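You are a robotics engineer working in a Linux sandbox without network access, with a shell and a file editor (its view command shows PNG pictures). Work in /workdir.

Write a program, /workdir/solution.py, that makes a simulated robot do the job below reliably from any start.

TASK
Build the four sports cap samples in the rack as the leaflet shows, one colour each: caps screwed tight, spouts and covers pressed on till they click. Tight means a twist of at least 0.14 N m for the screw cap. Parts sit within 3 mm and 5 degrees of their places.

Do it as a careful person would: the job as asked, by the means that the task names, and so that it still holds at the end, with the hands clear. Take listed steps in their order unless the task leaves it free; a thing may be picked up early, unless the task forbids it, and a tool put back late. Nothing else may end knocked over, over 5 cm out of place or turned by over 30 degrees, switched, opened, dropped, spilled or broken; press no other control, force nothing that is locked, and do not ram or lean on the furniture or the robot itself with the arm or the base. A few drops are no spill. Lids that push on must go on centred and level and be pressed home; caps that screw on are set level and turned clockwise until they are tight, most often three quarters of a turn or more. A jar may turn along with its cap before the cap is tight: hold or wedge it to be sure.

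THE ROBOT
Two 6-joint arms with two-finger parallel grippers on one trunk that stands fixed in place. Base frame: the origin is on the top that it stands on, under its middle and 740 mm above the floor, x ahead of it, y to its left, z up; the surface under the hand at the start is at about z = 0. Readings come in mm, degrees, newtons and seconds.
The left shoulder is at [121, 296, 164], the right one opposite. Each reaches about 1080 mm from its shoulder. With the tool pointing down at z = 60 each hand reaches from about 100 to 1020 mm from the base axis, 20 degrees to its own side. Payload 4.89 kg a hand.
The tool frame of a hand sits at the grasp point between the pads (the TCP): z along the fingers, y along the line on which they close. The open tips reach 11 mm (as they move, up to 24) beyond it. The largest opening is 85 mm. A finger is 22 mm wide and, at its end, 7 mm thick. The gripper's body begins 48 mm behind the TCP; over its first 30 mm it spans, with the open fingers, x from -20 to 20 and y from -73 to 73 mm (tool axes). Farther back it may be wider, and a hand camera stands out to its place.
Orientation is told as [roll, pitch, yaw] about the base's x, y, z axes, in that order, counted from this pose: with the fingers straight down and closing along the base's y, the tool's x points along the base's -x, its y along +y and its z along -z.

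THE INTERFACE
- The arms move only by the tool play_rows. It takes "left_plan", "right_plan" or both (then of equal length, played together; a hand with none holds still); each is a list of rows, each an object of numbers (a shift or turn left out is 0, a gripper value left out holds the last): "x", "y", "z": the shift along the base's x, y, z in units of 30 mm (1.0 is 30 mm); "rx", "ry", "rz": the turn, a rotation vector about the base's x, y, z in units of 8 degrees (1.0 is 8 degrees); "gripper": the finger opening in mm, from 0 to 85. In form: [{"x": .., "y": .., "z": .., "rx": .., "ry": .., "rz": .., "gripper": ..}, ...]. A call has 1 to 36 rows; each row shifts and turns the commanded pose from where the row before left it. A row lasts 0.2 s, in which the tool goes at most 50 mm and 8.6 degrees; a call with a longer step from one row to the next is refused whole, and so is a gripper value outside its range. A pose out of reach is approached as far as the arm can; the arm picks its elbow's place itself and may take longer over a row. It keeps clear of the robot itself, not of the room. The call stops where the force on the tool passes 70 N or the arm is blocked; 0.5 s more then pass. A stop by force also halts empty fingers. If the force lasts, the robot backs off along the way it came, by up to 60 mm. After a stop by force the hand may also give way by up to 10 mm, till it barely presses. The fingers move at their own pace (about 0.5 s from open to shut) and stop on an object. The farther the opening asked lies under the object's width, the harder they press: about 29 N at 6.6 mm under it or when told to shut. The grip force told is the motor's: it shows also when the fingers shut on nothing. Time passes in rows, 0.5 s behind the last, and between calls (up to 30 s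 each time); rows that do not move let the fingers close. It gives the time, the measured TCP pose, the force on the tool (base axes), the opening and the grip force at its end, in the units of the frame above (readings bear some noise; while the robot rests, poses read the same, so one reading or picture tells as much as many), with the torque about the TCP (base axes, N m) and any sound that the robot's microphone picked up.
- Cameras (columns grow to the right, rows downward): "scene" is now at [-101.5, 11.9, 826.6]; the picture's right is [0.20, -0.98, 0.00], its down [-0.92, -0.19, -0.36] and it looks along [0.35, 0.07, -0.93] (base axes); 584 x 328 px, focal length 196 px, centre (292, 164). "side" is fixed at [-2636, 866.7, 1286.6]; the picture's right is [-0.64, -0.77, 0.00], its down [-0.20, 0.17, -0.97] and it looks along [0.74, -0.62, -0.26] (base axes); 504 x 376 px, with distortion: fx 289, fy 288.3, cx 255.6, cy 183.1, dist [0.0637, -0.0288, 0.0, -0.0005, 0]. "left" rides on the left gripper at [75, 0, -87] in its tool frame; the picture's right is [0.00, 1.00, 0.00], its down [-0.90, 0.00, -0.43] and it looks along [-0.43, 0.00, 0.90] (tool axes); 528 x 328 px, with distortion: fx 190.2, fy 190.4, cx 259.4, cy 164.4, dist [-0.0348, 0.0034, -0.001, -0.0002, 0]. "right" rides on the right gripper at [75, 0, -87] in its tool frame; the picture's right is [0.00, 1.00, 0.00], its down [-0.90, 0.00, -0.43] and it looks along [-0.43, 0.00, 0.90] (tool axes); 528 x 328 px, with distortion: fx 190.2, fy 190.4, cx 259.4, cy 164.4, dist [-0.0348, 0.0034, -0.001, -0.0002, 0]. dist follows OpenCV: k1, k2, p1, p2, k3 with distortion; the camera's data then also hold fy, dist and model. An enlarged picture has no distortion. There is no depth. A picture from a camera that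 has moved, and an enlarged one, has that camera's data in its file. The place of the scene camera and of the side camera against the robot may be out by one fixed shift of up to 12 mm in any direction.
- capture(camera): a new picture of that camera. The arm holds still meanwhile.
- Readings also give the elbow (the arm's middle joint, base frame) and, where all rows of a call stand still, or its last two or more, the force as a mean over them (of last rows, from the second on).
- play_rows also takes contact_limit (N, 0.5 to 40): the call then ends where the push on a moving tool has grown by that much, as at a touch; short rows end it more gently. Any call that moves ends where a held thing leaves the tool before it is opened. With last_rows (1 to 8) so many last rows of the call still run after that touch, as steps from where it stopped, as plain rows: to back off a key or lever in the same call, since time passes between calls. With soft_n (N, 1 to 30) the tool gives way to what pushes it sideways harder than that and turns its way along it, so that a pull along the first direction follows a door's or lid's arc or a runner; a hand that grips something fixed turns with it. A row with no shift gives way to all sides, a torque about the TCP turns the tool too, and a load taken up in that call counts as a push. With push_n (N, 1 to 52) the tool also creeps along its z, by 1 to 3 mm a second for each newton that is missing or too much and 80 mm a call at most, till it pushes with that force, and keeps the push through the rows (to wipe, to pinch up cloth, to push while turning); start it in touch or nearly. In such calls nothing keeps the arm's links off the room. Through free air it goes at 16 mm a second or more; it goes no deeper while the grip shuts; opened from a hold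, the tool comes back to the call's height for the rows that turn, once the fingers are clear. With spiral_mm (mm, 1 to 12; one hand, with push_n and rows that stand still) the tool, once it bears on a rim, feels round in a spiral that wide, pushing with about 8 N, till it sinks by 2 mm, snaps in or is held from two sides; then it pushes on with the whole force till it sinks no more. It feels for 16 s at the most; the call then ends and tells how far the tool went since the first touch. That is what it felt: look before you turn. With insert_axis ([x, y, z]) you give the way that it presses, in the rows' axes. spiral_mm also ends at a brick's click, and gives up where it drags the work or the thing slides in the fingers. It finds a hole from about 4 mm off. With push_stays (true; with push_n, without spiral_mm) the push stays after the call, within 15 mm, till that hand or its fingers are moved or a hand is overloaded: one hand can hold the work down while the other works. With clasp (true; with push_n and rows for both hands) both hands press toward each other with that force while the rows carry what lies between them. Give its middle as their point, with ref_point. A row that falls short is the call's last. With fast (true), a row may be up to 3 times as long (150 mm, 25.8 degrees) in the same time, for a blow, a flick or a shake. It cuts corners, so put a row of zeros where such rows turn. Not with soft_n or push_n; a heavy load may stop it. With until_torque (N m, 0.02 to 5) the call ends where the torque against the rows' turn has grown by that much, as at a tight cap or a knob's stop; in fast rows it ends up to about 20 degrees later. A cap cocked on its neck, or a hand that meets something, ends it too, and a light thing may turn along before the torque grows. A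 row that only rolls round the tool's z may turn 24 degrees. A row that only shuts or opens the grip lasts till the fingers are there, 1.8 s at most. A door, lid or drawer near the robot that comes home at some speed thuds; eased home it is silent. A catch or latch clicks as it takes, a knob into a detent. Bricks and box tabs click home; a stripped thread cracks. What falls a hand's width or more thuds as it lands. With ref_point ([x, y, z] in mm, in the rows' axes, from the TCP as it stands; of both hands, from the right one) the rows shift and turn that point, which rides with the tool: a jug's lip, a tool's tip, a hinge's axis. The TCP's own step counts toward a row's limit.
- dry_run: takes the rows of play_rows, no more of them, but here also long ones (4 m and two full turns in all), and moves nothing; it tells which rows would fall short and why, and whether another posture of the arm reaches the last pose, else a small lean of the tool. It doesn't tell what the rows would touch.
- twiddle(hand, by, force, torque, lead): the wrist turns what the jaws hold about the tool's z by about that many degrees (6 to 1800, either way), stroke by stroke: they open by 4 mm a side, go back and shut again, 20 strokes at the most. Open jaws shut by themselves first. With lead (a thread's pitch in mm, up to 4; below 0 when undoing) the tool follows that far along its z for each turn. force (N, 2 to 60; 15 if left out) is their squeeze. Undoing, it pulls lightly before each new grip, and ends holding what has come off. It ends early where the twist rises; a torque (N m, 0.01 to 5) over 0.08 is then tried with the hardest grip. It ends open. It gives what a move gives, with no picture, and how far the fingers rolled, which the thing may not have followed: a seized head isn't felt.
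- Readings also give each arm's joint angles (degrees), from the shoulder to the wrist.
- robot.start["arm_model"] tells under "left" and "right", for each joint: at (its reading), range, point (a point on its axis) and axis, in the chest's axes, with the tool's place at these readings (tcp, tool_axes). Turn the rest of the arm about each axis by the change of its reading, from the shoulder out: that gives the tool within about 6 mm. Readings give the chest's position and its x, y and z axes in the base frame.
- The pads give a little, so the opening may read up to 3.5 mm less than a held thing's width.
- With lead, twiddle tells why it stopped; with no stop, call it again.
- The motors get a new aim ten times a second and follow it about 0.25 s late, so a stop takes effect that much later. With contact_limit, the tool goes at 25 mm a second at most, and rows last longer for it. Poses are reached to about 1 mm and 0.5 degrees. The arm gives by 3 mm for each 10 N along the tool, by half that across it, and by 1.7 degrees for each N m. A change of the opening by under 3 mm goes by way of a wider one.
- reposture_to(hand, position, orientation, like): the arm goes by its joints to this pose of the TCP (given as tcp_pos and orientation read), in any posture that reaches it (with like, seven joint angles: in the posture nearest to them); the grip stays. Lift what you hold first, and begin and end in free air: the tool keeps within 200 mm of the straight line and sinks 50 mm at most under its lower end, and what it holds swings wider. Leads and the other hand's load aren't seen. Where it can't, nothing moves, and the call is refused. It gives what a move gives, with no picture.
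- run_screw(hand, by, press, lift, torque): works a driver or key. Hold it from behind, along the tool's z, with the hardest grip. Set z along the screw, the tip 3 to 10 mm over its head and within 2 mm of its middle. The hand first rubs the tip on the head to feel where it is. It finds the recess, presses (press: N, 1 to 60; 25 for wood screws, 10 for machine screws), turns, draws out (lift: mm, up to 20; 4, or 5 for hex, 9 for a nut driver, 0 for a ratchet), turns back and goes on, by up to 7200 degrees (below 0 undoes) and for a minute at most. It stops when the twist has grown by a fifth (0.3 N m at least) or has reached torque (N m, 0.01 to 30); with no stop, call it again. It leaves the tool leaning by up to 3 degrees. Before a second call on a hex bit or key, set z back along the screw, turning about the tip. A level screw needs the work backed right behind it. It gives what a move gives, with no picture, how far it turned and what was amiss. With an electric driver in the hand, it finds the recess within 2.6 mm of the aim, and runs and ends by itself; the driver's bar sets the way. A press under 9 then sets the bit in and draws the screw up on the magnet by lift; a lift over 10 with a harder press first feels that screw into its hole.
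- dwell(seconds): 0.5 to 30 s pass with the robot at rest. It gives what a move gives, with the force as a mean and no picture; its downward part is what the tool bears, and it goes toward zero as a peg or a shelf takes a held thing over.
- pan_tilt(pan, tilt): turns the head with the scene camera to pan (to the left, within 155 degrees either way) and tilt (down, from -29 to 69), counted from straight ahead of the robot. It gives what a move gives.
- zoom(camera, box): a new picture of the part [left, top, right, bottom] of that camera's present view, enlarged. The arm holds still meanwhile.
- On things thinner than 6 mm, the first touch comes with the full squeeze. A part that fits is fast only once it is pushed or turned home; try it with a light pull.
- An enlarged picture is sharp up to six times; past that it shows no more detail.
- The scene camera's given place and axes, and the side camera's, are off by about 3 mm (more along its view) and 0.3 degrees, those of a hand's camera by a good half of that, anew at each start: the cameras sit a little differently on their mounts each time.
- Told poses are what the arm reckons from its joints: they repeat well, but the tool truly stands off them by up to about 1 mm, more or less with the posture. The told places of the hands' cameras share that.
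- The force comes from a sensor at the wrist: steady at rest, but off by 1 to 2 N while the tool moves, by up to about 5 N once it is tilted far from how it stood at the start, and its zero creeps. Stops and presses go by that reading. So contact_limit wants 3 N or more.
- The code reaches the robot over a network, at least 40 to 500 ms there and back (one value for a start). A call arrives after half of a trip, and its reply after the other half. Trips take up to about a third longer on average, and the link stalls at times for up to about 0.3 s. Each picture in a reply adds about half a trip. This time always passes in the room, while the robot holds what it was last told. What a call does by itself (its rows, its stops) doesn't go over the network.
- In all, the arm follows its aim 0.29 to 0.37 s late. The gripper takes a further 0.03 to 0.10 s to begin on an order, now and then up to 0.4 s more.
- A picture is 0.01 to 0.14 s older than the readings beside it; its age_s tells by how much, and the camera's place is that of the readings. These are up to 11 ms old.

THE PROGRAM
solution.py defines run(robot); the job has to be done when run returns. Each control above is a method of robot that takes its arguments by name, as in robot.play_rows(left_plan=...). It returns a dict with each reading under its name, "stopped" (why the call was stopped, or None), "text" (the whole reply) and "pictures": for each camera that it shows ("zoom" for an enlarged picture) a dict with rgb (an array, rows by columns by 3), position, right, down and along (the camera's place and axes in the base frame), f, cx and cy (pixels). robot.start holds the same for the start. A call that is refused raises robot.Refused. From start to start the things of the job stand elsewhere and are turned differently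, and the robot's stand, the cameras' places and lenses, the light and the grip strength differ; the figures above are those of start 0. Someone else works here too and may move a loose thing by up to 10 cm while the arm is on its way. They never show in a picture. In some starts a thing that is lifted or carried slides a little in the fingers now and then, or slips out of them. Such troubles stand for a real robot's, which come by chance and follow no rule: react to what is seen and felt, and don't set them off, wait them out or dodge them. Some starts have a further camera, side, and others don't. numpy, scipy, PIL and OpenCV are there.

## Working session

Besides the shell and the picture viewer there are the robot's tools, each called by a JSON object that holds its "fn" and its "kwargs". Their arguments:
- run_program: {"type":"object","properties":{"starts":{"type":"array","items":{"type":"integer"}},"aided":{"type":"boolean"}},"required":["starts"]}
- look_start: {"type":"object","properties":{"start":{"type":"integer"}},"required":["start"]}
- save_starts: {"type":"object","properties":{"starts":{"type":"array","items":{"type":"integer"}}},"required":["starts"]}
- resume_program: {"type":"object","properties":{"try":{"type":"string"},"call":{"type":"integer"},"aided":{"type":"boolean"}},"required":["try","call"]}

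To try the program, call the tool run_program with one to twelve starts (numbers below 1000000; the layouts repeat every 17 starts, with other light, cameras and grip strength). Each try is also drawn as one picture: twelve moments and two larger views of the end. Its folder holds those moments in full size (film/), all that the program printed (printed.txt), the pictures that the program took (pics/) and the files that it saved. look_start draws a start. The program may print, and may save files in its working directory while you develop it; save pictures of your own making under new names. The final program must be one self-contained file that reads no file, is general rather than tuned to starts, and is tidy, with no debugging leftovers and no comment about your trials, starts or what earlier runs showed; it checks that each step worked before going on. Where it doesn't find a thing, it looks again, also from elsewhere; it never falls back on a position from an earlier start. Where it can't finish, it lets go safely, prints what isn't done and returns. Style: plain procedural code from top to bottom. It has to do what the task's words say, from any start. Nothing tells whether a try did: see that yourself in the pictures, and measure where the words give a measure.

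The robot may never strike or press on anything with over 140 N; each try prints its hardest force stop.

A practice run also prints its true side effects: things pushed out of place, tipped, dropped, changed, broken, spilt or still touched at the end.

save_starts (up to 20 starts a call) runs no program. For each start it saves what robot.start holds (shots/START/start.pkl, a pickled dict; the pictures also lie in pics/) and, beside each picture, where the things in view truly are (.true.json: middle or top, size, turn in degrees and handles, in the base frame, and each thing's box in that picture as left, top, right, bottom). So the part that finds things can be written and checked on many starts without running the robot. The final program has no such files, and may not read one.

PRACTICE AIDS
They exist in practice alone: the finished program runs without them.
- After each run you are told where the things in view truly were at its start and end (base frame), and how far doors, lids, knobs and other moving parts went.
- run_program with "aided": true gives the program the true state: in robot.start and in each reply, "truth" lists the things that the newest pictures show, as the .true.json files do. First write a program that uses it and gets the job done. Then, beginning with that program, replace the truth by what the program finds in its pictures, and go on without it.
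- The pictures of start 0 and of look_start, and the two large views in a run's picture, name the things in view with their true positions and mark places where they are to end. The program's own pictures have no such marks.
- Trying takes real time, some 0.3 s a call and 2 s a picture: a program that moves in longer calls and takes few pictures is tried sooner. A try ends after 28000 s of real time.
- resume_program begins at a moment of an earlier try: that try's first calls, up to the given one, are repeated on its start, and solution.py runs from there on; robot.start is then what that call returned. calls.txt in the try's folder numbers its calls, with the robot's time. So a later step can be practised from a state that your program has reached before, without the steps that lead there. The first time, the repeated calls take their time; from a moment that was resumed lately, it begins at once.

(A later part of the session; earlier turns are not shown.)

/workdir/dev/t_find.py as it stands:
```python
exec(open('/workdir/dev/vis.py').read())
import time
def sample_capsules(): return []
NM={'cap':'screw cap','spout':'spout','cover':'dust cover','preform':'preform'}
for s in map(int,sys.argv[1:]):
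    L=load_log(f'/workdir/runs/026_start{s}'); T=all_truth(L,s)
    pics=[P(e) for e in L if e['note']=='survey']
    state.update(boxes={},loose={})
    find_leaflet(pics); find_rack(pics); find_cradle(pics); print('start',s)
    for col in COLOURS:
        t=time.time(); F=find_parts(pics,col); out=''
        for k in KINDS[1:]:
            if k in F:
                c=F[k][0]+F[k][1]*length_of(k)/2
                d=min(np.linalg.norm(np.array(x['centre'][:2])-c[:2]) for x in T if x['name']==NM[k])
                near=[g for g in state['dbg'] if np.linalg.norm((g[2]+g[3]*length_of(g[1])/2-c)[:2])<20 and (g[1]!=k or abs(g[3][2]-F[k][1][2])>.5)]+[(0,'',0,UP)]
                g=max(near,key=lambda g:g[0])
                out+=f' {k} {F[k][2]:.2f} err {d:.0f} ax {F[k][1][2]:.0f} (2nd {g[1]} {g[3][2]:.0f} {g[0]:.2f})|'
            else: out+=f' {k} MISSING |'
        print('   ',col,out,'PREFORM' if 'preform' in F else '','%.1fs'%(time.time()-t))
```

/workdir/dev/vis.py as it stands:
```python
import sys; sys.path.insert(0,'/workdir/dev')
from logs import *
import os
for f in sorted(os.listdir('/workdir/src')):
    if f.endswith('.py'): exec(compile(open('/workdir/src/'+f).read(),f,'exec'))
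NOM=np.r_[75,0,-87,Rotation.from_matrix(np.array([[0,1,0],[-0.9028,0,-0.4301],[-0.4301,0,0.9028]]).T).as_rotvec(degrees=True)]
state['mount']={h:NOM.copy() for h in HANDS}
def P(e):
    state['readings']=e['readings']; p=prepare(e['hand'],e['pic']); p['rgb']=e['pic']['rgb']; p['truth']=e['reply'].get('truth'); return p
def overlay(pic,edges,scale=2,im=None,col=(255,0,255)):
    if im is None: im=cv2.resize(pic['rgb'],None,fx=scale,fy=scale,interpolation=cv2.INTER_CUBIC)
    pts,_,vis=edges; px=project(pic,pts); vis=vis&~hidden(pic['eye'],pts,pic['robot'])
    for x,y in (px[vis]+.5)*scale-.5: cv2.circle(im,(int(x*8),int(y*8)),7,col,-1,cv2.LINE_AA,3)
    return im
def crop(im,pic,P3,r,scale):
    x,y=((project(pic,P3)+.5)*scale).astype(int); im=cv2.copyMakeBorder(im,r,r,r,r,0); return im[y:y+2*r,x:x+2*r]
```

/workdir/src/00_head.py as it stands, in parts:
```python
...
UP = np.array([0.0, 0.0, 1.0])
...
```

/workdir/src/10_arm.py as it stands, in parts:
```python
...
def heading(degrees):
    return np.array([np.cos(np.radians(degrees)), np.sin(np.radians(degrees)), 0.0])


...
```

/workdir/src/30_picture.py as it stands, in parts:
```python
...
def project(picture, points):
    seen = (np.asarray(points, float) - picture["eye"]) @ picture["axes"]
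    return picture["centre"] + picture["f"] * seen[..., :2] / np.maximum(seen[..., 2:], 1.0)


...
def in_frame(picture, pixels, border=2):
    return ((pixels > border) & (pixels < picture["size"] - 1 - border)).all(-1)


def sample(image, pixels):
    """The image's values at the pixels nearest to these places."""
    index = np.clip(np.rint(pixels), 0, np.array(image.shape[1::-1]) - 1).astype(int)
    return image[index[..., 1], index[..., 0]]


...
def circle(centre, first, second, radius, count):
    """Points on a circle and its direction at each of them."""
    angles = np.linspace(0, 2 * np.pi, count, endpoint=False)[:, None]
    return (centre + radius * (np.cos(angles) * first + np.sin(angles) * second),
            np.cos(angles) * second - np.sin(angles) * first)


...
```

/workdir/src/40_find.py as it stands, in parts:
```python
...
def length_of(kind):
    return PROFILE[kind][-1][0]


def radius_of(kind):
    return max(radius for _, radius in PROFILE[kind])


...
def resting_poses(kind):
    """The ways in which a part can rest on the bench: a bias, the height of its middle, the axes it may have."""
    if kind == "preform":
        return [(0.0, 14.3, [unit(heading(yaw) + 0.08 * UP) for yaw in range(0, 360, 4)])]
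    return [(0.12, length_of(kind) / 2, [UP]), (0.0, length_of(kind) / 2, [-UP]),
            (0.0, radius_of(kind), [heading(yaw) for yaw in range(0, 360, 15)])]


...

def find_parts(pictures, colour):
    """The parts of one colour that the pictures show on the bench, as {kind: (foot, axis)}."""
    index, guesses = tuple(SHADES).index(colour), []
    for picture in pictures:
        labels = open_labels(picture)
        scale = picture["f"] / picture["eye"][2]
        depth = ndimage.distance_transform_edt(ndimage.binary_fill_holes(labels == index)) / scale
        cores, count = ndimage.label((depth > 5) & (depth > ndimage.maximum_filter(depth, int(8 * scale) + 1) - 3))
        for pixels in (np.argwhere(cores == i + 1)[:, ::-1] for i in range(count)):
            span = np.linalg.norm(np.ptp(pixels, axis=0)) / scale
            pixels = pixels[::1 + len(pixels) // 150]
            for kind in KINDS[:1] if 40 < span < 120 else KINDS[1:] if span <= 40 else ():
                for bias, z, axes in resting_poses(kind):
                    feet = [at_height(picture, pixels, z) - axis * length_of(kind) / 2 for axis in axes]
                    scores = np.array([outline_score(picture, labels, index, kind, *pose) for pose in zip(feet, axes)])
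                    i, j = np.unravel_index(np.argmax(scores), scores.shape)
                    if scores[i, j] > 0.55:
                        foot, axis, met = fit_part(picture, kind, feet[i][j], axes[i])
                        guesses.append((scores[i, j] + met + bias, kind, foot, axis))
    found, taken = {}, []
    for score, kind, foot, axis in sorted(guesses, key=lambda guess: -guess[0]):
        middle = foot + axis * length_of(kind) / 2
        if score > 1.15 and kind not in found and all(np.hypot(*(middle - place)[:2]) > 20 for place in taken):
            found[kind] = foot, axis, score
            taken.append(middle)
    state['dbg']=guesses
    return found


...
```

View /workdir/pics/m.png

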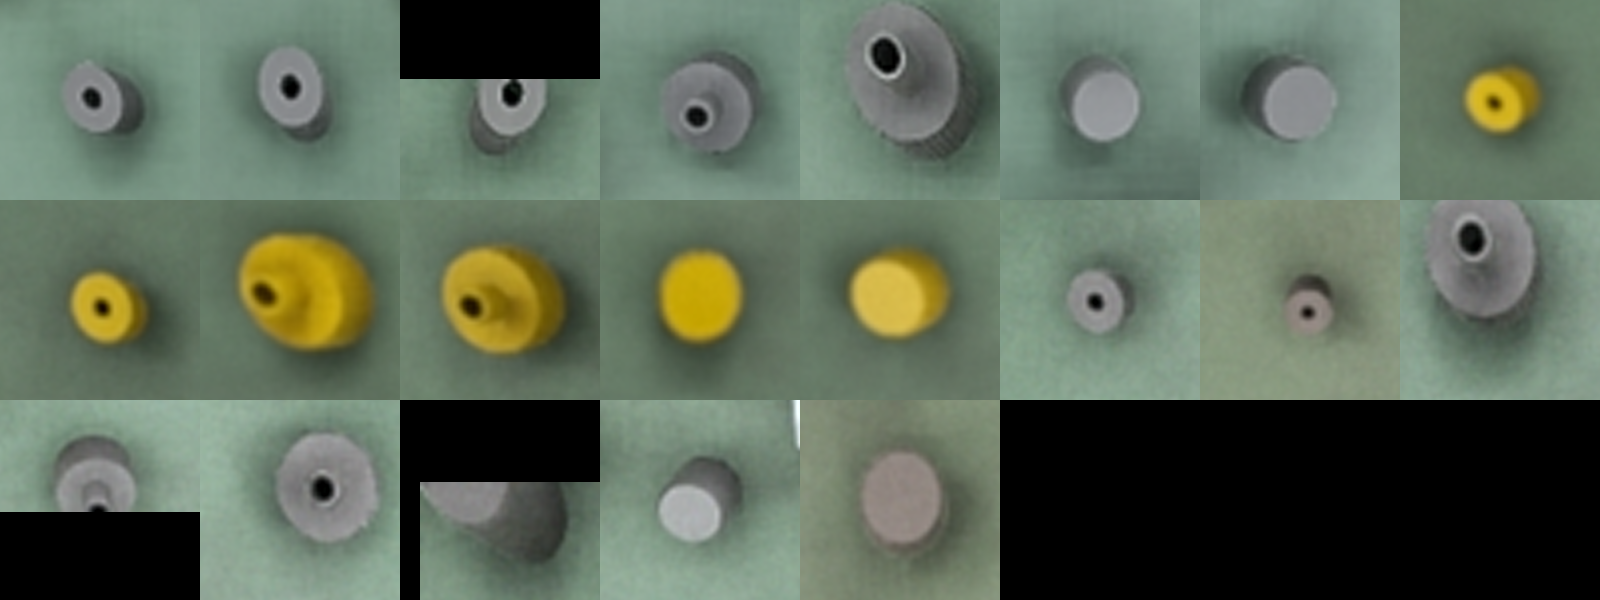

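```bash
cd /workdir && python3 - <<'E'
p='/workdir/src/40_find.py'; s=open(p).read()
s=s.replace('''(0.12, length_of(kind) / 2, [UP]), (0.0, length_of(kind) / 2, [-UP]),
            (0.0, radius_of(kind), [heading(yaw) for yaw in range(0, 360, 15)])]''','''(length_of(kind) / 2, [UP]), (length_of(kind) / 2, [-UP]),
            (radius_of(kind), [heading(yaw) for yaw in range(0, 360, 15)])]''')
s=s.replace("[(0.0, 14.3, [unit","[(14.3, [unit").replace("a bias, the height of its middle, the axes it may have","the height of its middle and the axes it may have")
s=s.replace("for bias, z, axes in resting_poses","for z, axes in resting_poses")
s=s.replace("scores[i, j] + met + bias,","scores[i, j] + met + 0.3 * top_fits(picture, kind, foot, axis),")
s=s.replace('''def find_parts(''','''def top_fits(picture, kind, foot, axis):
    """+1 if a standing part's top looks right (a dark bore in caps and spouts, none in covers), -1 if not."""
    top = foot + length_of(kind) * axis
    middle, ring = (project(picture, circle(top, heading(0), heading(90), r, 16)[0]) for r in (1.2, 7.5))
    if axis[2] < 0.9 or not in_frame(picture, ring).all():
        return 0
    middle, ring = sample(picture["light"], middle), sample(picture["light"], ring)
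    if kind == "cover":
        return 1 if min(middle.min(), ring.min()) > 0.7 * np.median(ring) else -1
    return 1 if np.median(middle) < 0.7 * np.median(ring) else -1


def find_parts(''')
open(p,'w').write(s)
E
python3 dev/t_find.py 0 2 3 5 > /tmp/a.txt & python3 dev/t_find.py 6 7 14 16 > /tmp/b.txt; wait; cat /tmp/a.txt /tmp/b.txt | sed 's/ err / e/g; s/2nd //g'
```

```text
start 0
    grey  cap 1.84 e2 ax 1 (cover 0 1.62)| spout 2.16 e2 ax 1 (spout -1 1.62)| cover 1.88 e3 ax 1 (cover -1 1.34)|  5.2s
    blue  cap 2.00 e2 ax 1 (cap -1 1.49)| spout 2.19 e2 ax 1 (spout -1 1.58)| cover 2.19 e2 ax 1 (cover -1 1.58)|  2.1s
    red  cap 1.82 e3 ax 1 (cover 0 1.40)| spout 2.10 e3 ax 1 (spout 0 1.57)| cover 2.07 e3 ax 1 (cover -1 1.43)|  2.2s
    yellow  cap 1.81 e2 ax 1 (cap -1 1.51)| spout 2.06 e3 ax 1 (spout -1 1.50)| cover 1.89 e2 ax 1 (cover -1 1.54)|  2.0s
start 2
    grey  cap 1.55 e3 ax 1 (cover 1 1.53)| spout 1.99 e2 ax 1 (spout -1 1.40)| cover 1.60 e4 ax 1 (spout 0 1.60)|  4.1s
    blue  cap 1.88 e1 ax 1 (cap -1 1.46)| spout 2.23 e3 ax 1 (spout -1 1.58)| cover 2.12 e5 ax 1 (cover -1 1.58)|  2.1s
    red  cap 1.76 e2 ax 1 (cap -1 1.44)| spout 2.23 e2 ax 1 (spout -1 1.57)| cover 2.05 e1 ax 1 (cover -1 1.58)|  2.3s
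    yellow  cap 1.93 e4 ax 1 (cap -1 1.51)| spout 2.12 e2 ax 1 (spout 0 1.60)| cover 2.16 e3 ax 1 (cover 0 1.67)|  3.2s
start 3
    grey  cap 1.93 e2 ax 1 (cover 0 1.52)| spout 2.20 e3 ax 1 (spout -1 1.57)| cover 1.87 e1 ax 1 (spout 0 1.57)|  5.1s
    blue  cap 1.89 e1 ax 1 (cap -1 1.44)| spout 2.26 e2 ax 1 (spout 0 1.65)| cover 2.15 e3 ax 1 (cover -1 1.69)|  2.5s
    red  cap 1.86 e3 ax 1 (cap -1 1.42)| spout 2.15 e3 ax 1 (spout -1 1.53)| cover 1.95 e1 ax 1 (cover -1 1.39)|  2.6s
    yellow  cap 1.61 e1 ax 1 (cap -1 1.36)| spout 1.95 e1 ax 1 (spout -1 1.50)| cover 2.21 e1 ax 1 (cover -1 1.52)|  2.6s
start 5
    grey  cap 1.77 e2 ax 1 (cover 0 1.53)| spout 2.21 e3 ax 1 (spout -1 1.51)| cover 1.91 e3 ax 1 (cover -1 1.39)|  5.2s
    blue  cap 1.96 e2 ax 1 (cap -1 1.50)| spout 2.06 e2 ax 1 (spout 0 1.66)| cover 2.17 e2 ax 1 (cover -1 1.49)|  2.1s
    red  cap 1.96 e1 ax 1 (cap -1 1.42)| spout 2.10 e1 ax 1 (spout 0 1.58)| cover 1.78 e2 ax 1 (cover -1 1.38)|  2.5s
    yellow  cap 1.93 e1 ax 1 (cap -1 1.47)| spout 1.97 e1 ax 1 (spout 0 1.67)| cover 1.81 e72 ax 1 (cover -1 1.58)|  2.3s
start 6
    grey  cap 1.92 e4 ax 1 (cover 0 1.53)| spout 2.15 e1 ax 1 (spout -1 1.65)| cover 1.65 e3 ax 1 (spout 0 1.53)|  5.2s
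    blue  cap 1.98 e3 ax 1 (cap -1 1.48)| spout 2.22 e3 ax 1 (spout -1 1.56)| cover 2.21 e4 ax 1 (spout -1 1.56)|  2.4s
    red  cap 1.96 e3 ax 1 (cap -1 1.49)| spout 2.13 e2 ax 1 (spout 0 1.51)| cover 1.87 e2 ax 1 (cover -1 1.42)|  2.0s
    yellow  cap 1.89 e2 ax 1 (cap -1 1.44)| spout 2.06 e3 ax 1 (spout 0 1.71)| cover 1.94 e2 ax 1 (cover -1 1.68)|  2.1s
start 7
    grey  cap 1.81 e2 ax 1 (cover 0 1.63)| spout 2.14 e1 ax 1 (spout -1 1.56)| cover 1.92 e2 ax 1 (cover -1 1.44)|  5.8s
    blue  cap 2.10 e0 ax 1 (cap -1 1.48)| spout 2.23 e3 ax 1 (spout 0 1.69)| cover 2.19 e0 ax 1 (cover -1 1.62)|  2.5s
    red  cap 1.70 e1 ax 1 (cap -1 1.44)| spout 2.13 e1 ax 1 (spout 0 1.61)| cover 2.03 e2 ax 1 (cover -1 1.46)|  2.1s
    yellow  cap 1.78 e1 ax 1 (cap -1 1.53)| spout 2.13 e2 ax 1 (spout 0 1.72)| cover 1.84 e4 ax 1 (cover 0 1.53)|  2.2s
start 14
    grey  cap 1.79 e1 ax 1 (cover 1 1.54)| spout 2.15 e2 ax 1 (spout -1 1.48)| cover 1.82 e1 ax 1 (spout 0 1.48)|  4.6s
    blue  cap 2.01 e2 ax 1 (cap -1 1.46)| spout 2.23 e1 ax 1 (spout 0 1.70)| cover 1.97 e2 ax 1 (cover -1 1.51)|  2.4s
    red  cap 1.95 e3 ax 1 (cap -1 1.40)| spout 2.06 e3 ax 1 (spout -1 1.47)| cover 2.08 e2 ax 1 (cover 0 1.55)|  2.1s
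    yellow  cap 1.83 e1 ax 1 (cap -1 1.43)| spout 2.13 e3 ax 1 (spout 0 1.70)| cover 1.92 e1 ax 1 (cover -1 1.71)|  2.7s
start 16
    grey  cap 1.82 e1 ax 1 (cover 1 1.54)| spout 2.20 e1 ax 1 (spout -1 1.64)| cover 1.88 e0 ax 1 (cover -1 1.38)|  5.5s
    blue  cap 1.98 e1 ax 1 (cap -1 1.51)| spout 2.22 e1 ax 1 (spout 0 1.57)| cover 2.19 e0 ax 1 (cover -1 1.58)|  2.1s
    red  cap 1.87 e1 ax 1 (cap -1 1.44)| spout 2.14 e1 ax 1 (spout 0 1.62)| cover 1.91 e2 ax 1 (cover -1 1.43)|  2.2s
    yellow  cap 1.86 e1 ax 1 (cap -1 1.48)| spout 1.96 e1 ax 1 (spout 0 1.64)| cover 2.08 e1 ax 1 (cover 0 1.62)|  3.1s
```

```bash
cd /workdir && sed -e 's/^for s in map(int,sys.argv\[1:\]):/SHADES["grey"]=eval(sys.argv[1])\nfor s in (0,2,3,5,6,7,14,16):/' -e "s/for col in COLOURS/for col in ['grey']/" -e "s/; print('start',s)//" dev/t_find.py > /tmp/tf.py; python3 /tmp/tf.py "(0.12,0.10)" > /tmp/a.txt & python3 /tmp/tf.py "(0.09,0.075)" > /tmp/b.txt; wait; cat /tmp/a.txt /tmp/b.txt | sed 's/ err / e/g; s/2nd //g'
```

```text
    grey  cap 1.97 e2 ax 1 (cover 0 1.45)| spout 2.18 e3 ax 1 (spout -1 1.62)| cover 2.01 e3 ax 1 (cover -1 1.46)|  5.1s
    grey  cap 1.66 e3 ax 1 (cover 1 1.52)| spout 2.11 e1 ax 1 (spout -1 1.49)| cover 1.76 e3 ax 1 (spout 0 1.55)|  4.8s
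    grey  cap 1.98 e2 ax 1 (cover 0 1.49)| spout 2.20 e3 ax 1 (spout -1 1.63)| cover 2.07 e1 ax 1 (cover -1 1.40)|  5.5s
    grey  cap 1.88 e2 ax 1 (cover 0 1.52)| spout 2.25 e3 ax 1 (spout -1 1.55)| cover 1.97 e3 ax 1 (cover -1 1.45)|  6.3s
    grey  cap 2.01 e4 ax 1 (cover 0 1.53)| spout 2.17 e3 ax 1 (spout -1 1.64)| cover 1.78 e3 ax 1 (cover 0 1.54)|  5.3s
    grey  cap 1.90 e2 ax 1 (cover 0 1.52)| spout 2.20 e1 ax 1 (spout -1 1.57)| cover 1.96 e2 ax 1 (cover -1 1.48)|  5.6s
    grey  cap 1.88 e1 ax 1 (cover 0 1.51)| spout 2.24 e2 ax 1 (spout -1 1.58)| cover 1.94 e1 ax 1 (cover 0 1.48)|  6.2s
    grey  cap 1.89 e1 ax 1 (cover 0 1.49)| spout 2.18 e1 ax 1 (spout -1 1.62)| cover 1.98 e0 ax 1 (cover -1 1.51)|  4.5s
    grey  cap 1.98 e2 ax 1 (cap -1 1.44)| spout 2.19 e2 ax 1 (spout 0 1.78)| cover 2.05 e3 ax 1 (cover -1 1.55)|  7.7s
    grey  cap 1.76 e3 ax 1 (cover 0 1.47)| spout 2.20 e1 ax 1 (spout -1 1.60)| cover 1.89 e3 ax 1 (spout 0 1.40)|  4.9s
    grey  cap 2.00 e2 ax 1 (cover 0 1.48)| spout 2.11 e3 ax 1 (spout 0 1.62)| cover 2.12 e1 ax 1 (cover -1 1.46)|  5.6s
    grey  cap 1.90 e2 ax 1 (cover 0 1.50)| spout 2.24 e3 ax 1 (spout -1 1.57)| cover 1.97 e3 ax 1 (cover -1 1.37)|  6.2s
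    grey  cap 2.05 e4 ax 1 (cover 0 1.59)| spout 2.11 e3 ax 1 (spout -1 1.61)| cover 1.84 e3 ax 1 (cover 0 1.58)|  6.2s
    grey  cap 1.89 e2 ax 1 (cover 0 1.52)| spout 2.20 e1 ax 1 (spout 0 1.60)| cover 1.93 e2 ax 1 (cover 0 1.45)|  7.6s
    grey  cap 1.89 e1 ax 1 (cover 0 1.55)| spout 2.23 e2 ax 1 (spout -1 1.60)| cover 2.03 e1 ax 1 (cover 0 1.55)|  6.2s
    grey  cap 1.90 e1 ax 1 (cover 0 1.55)| spout 2.14 e1 ax 1 (spout -1 1.60)| cover 2.04 e0 ax 1 (cover -1 1.56)|  6.9s
```

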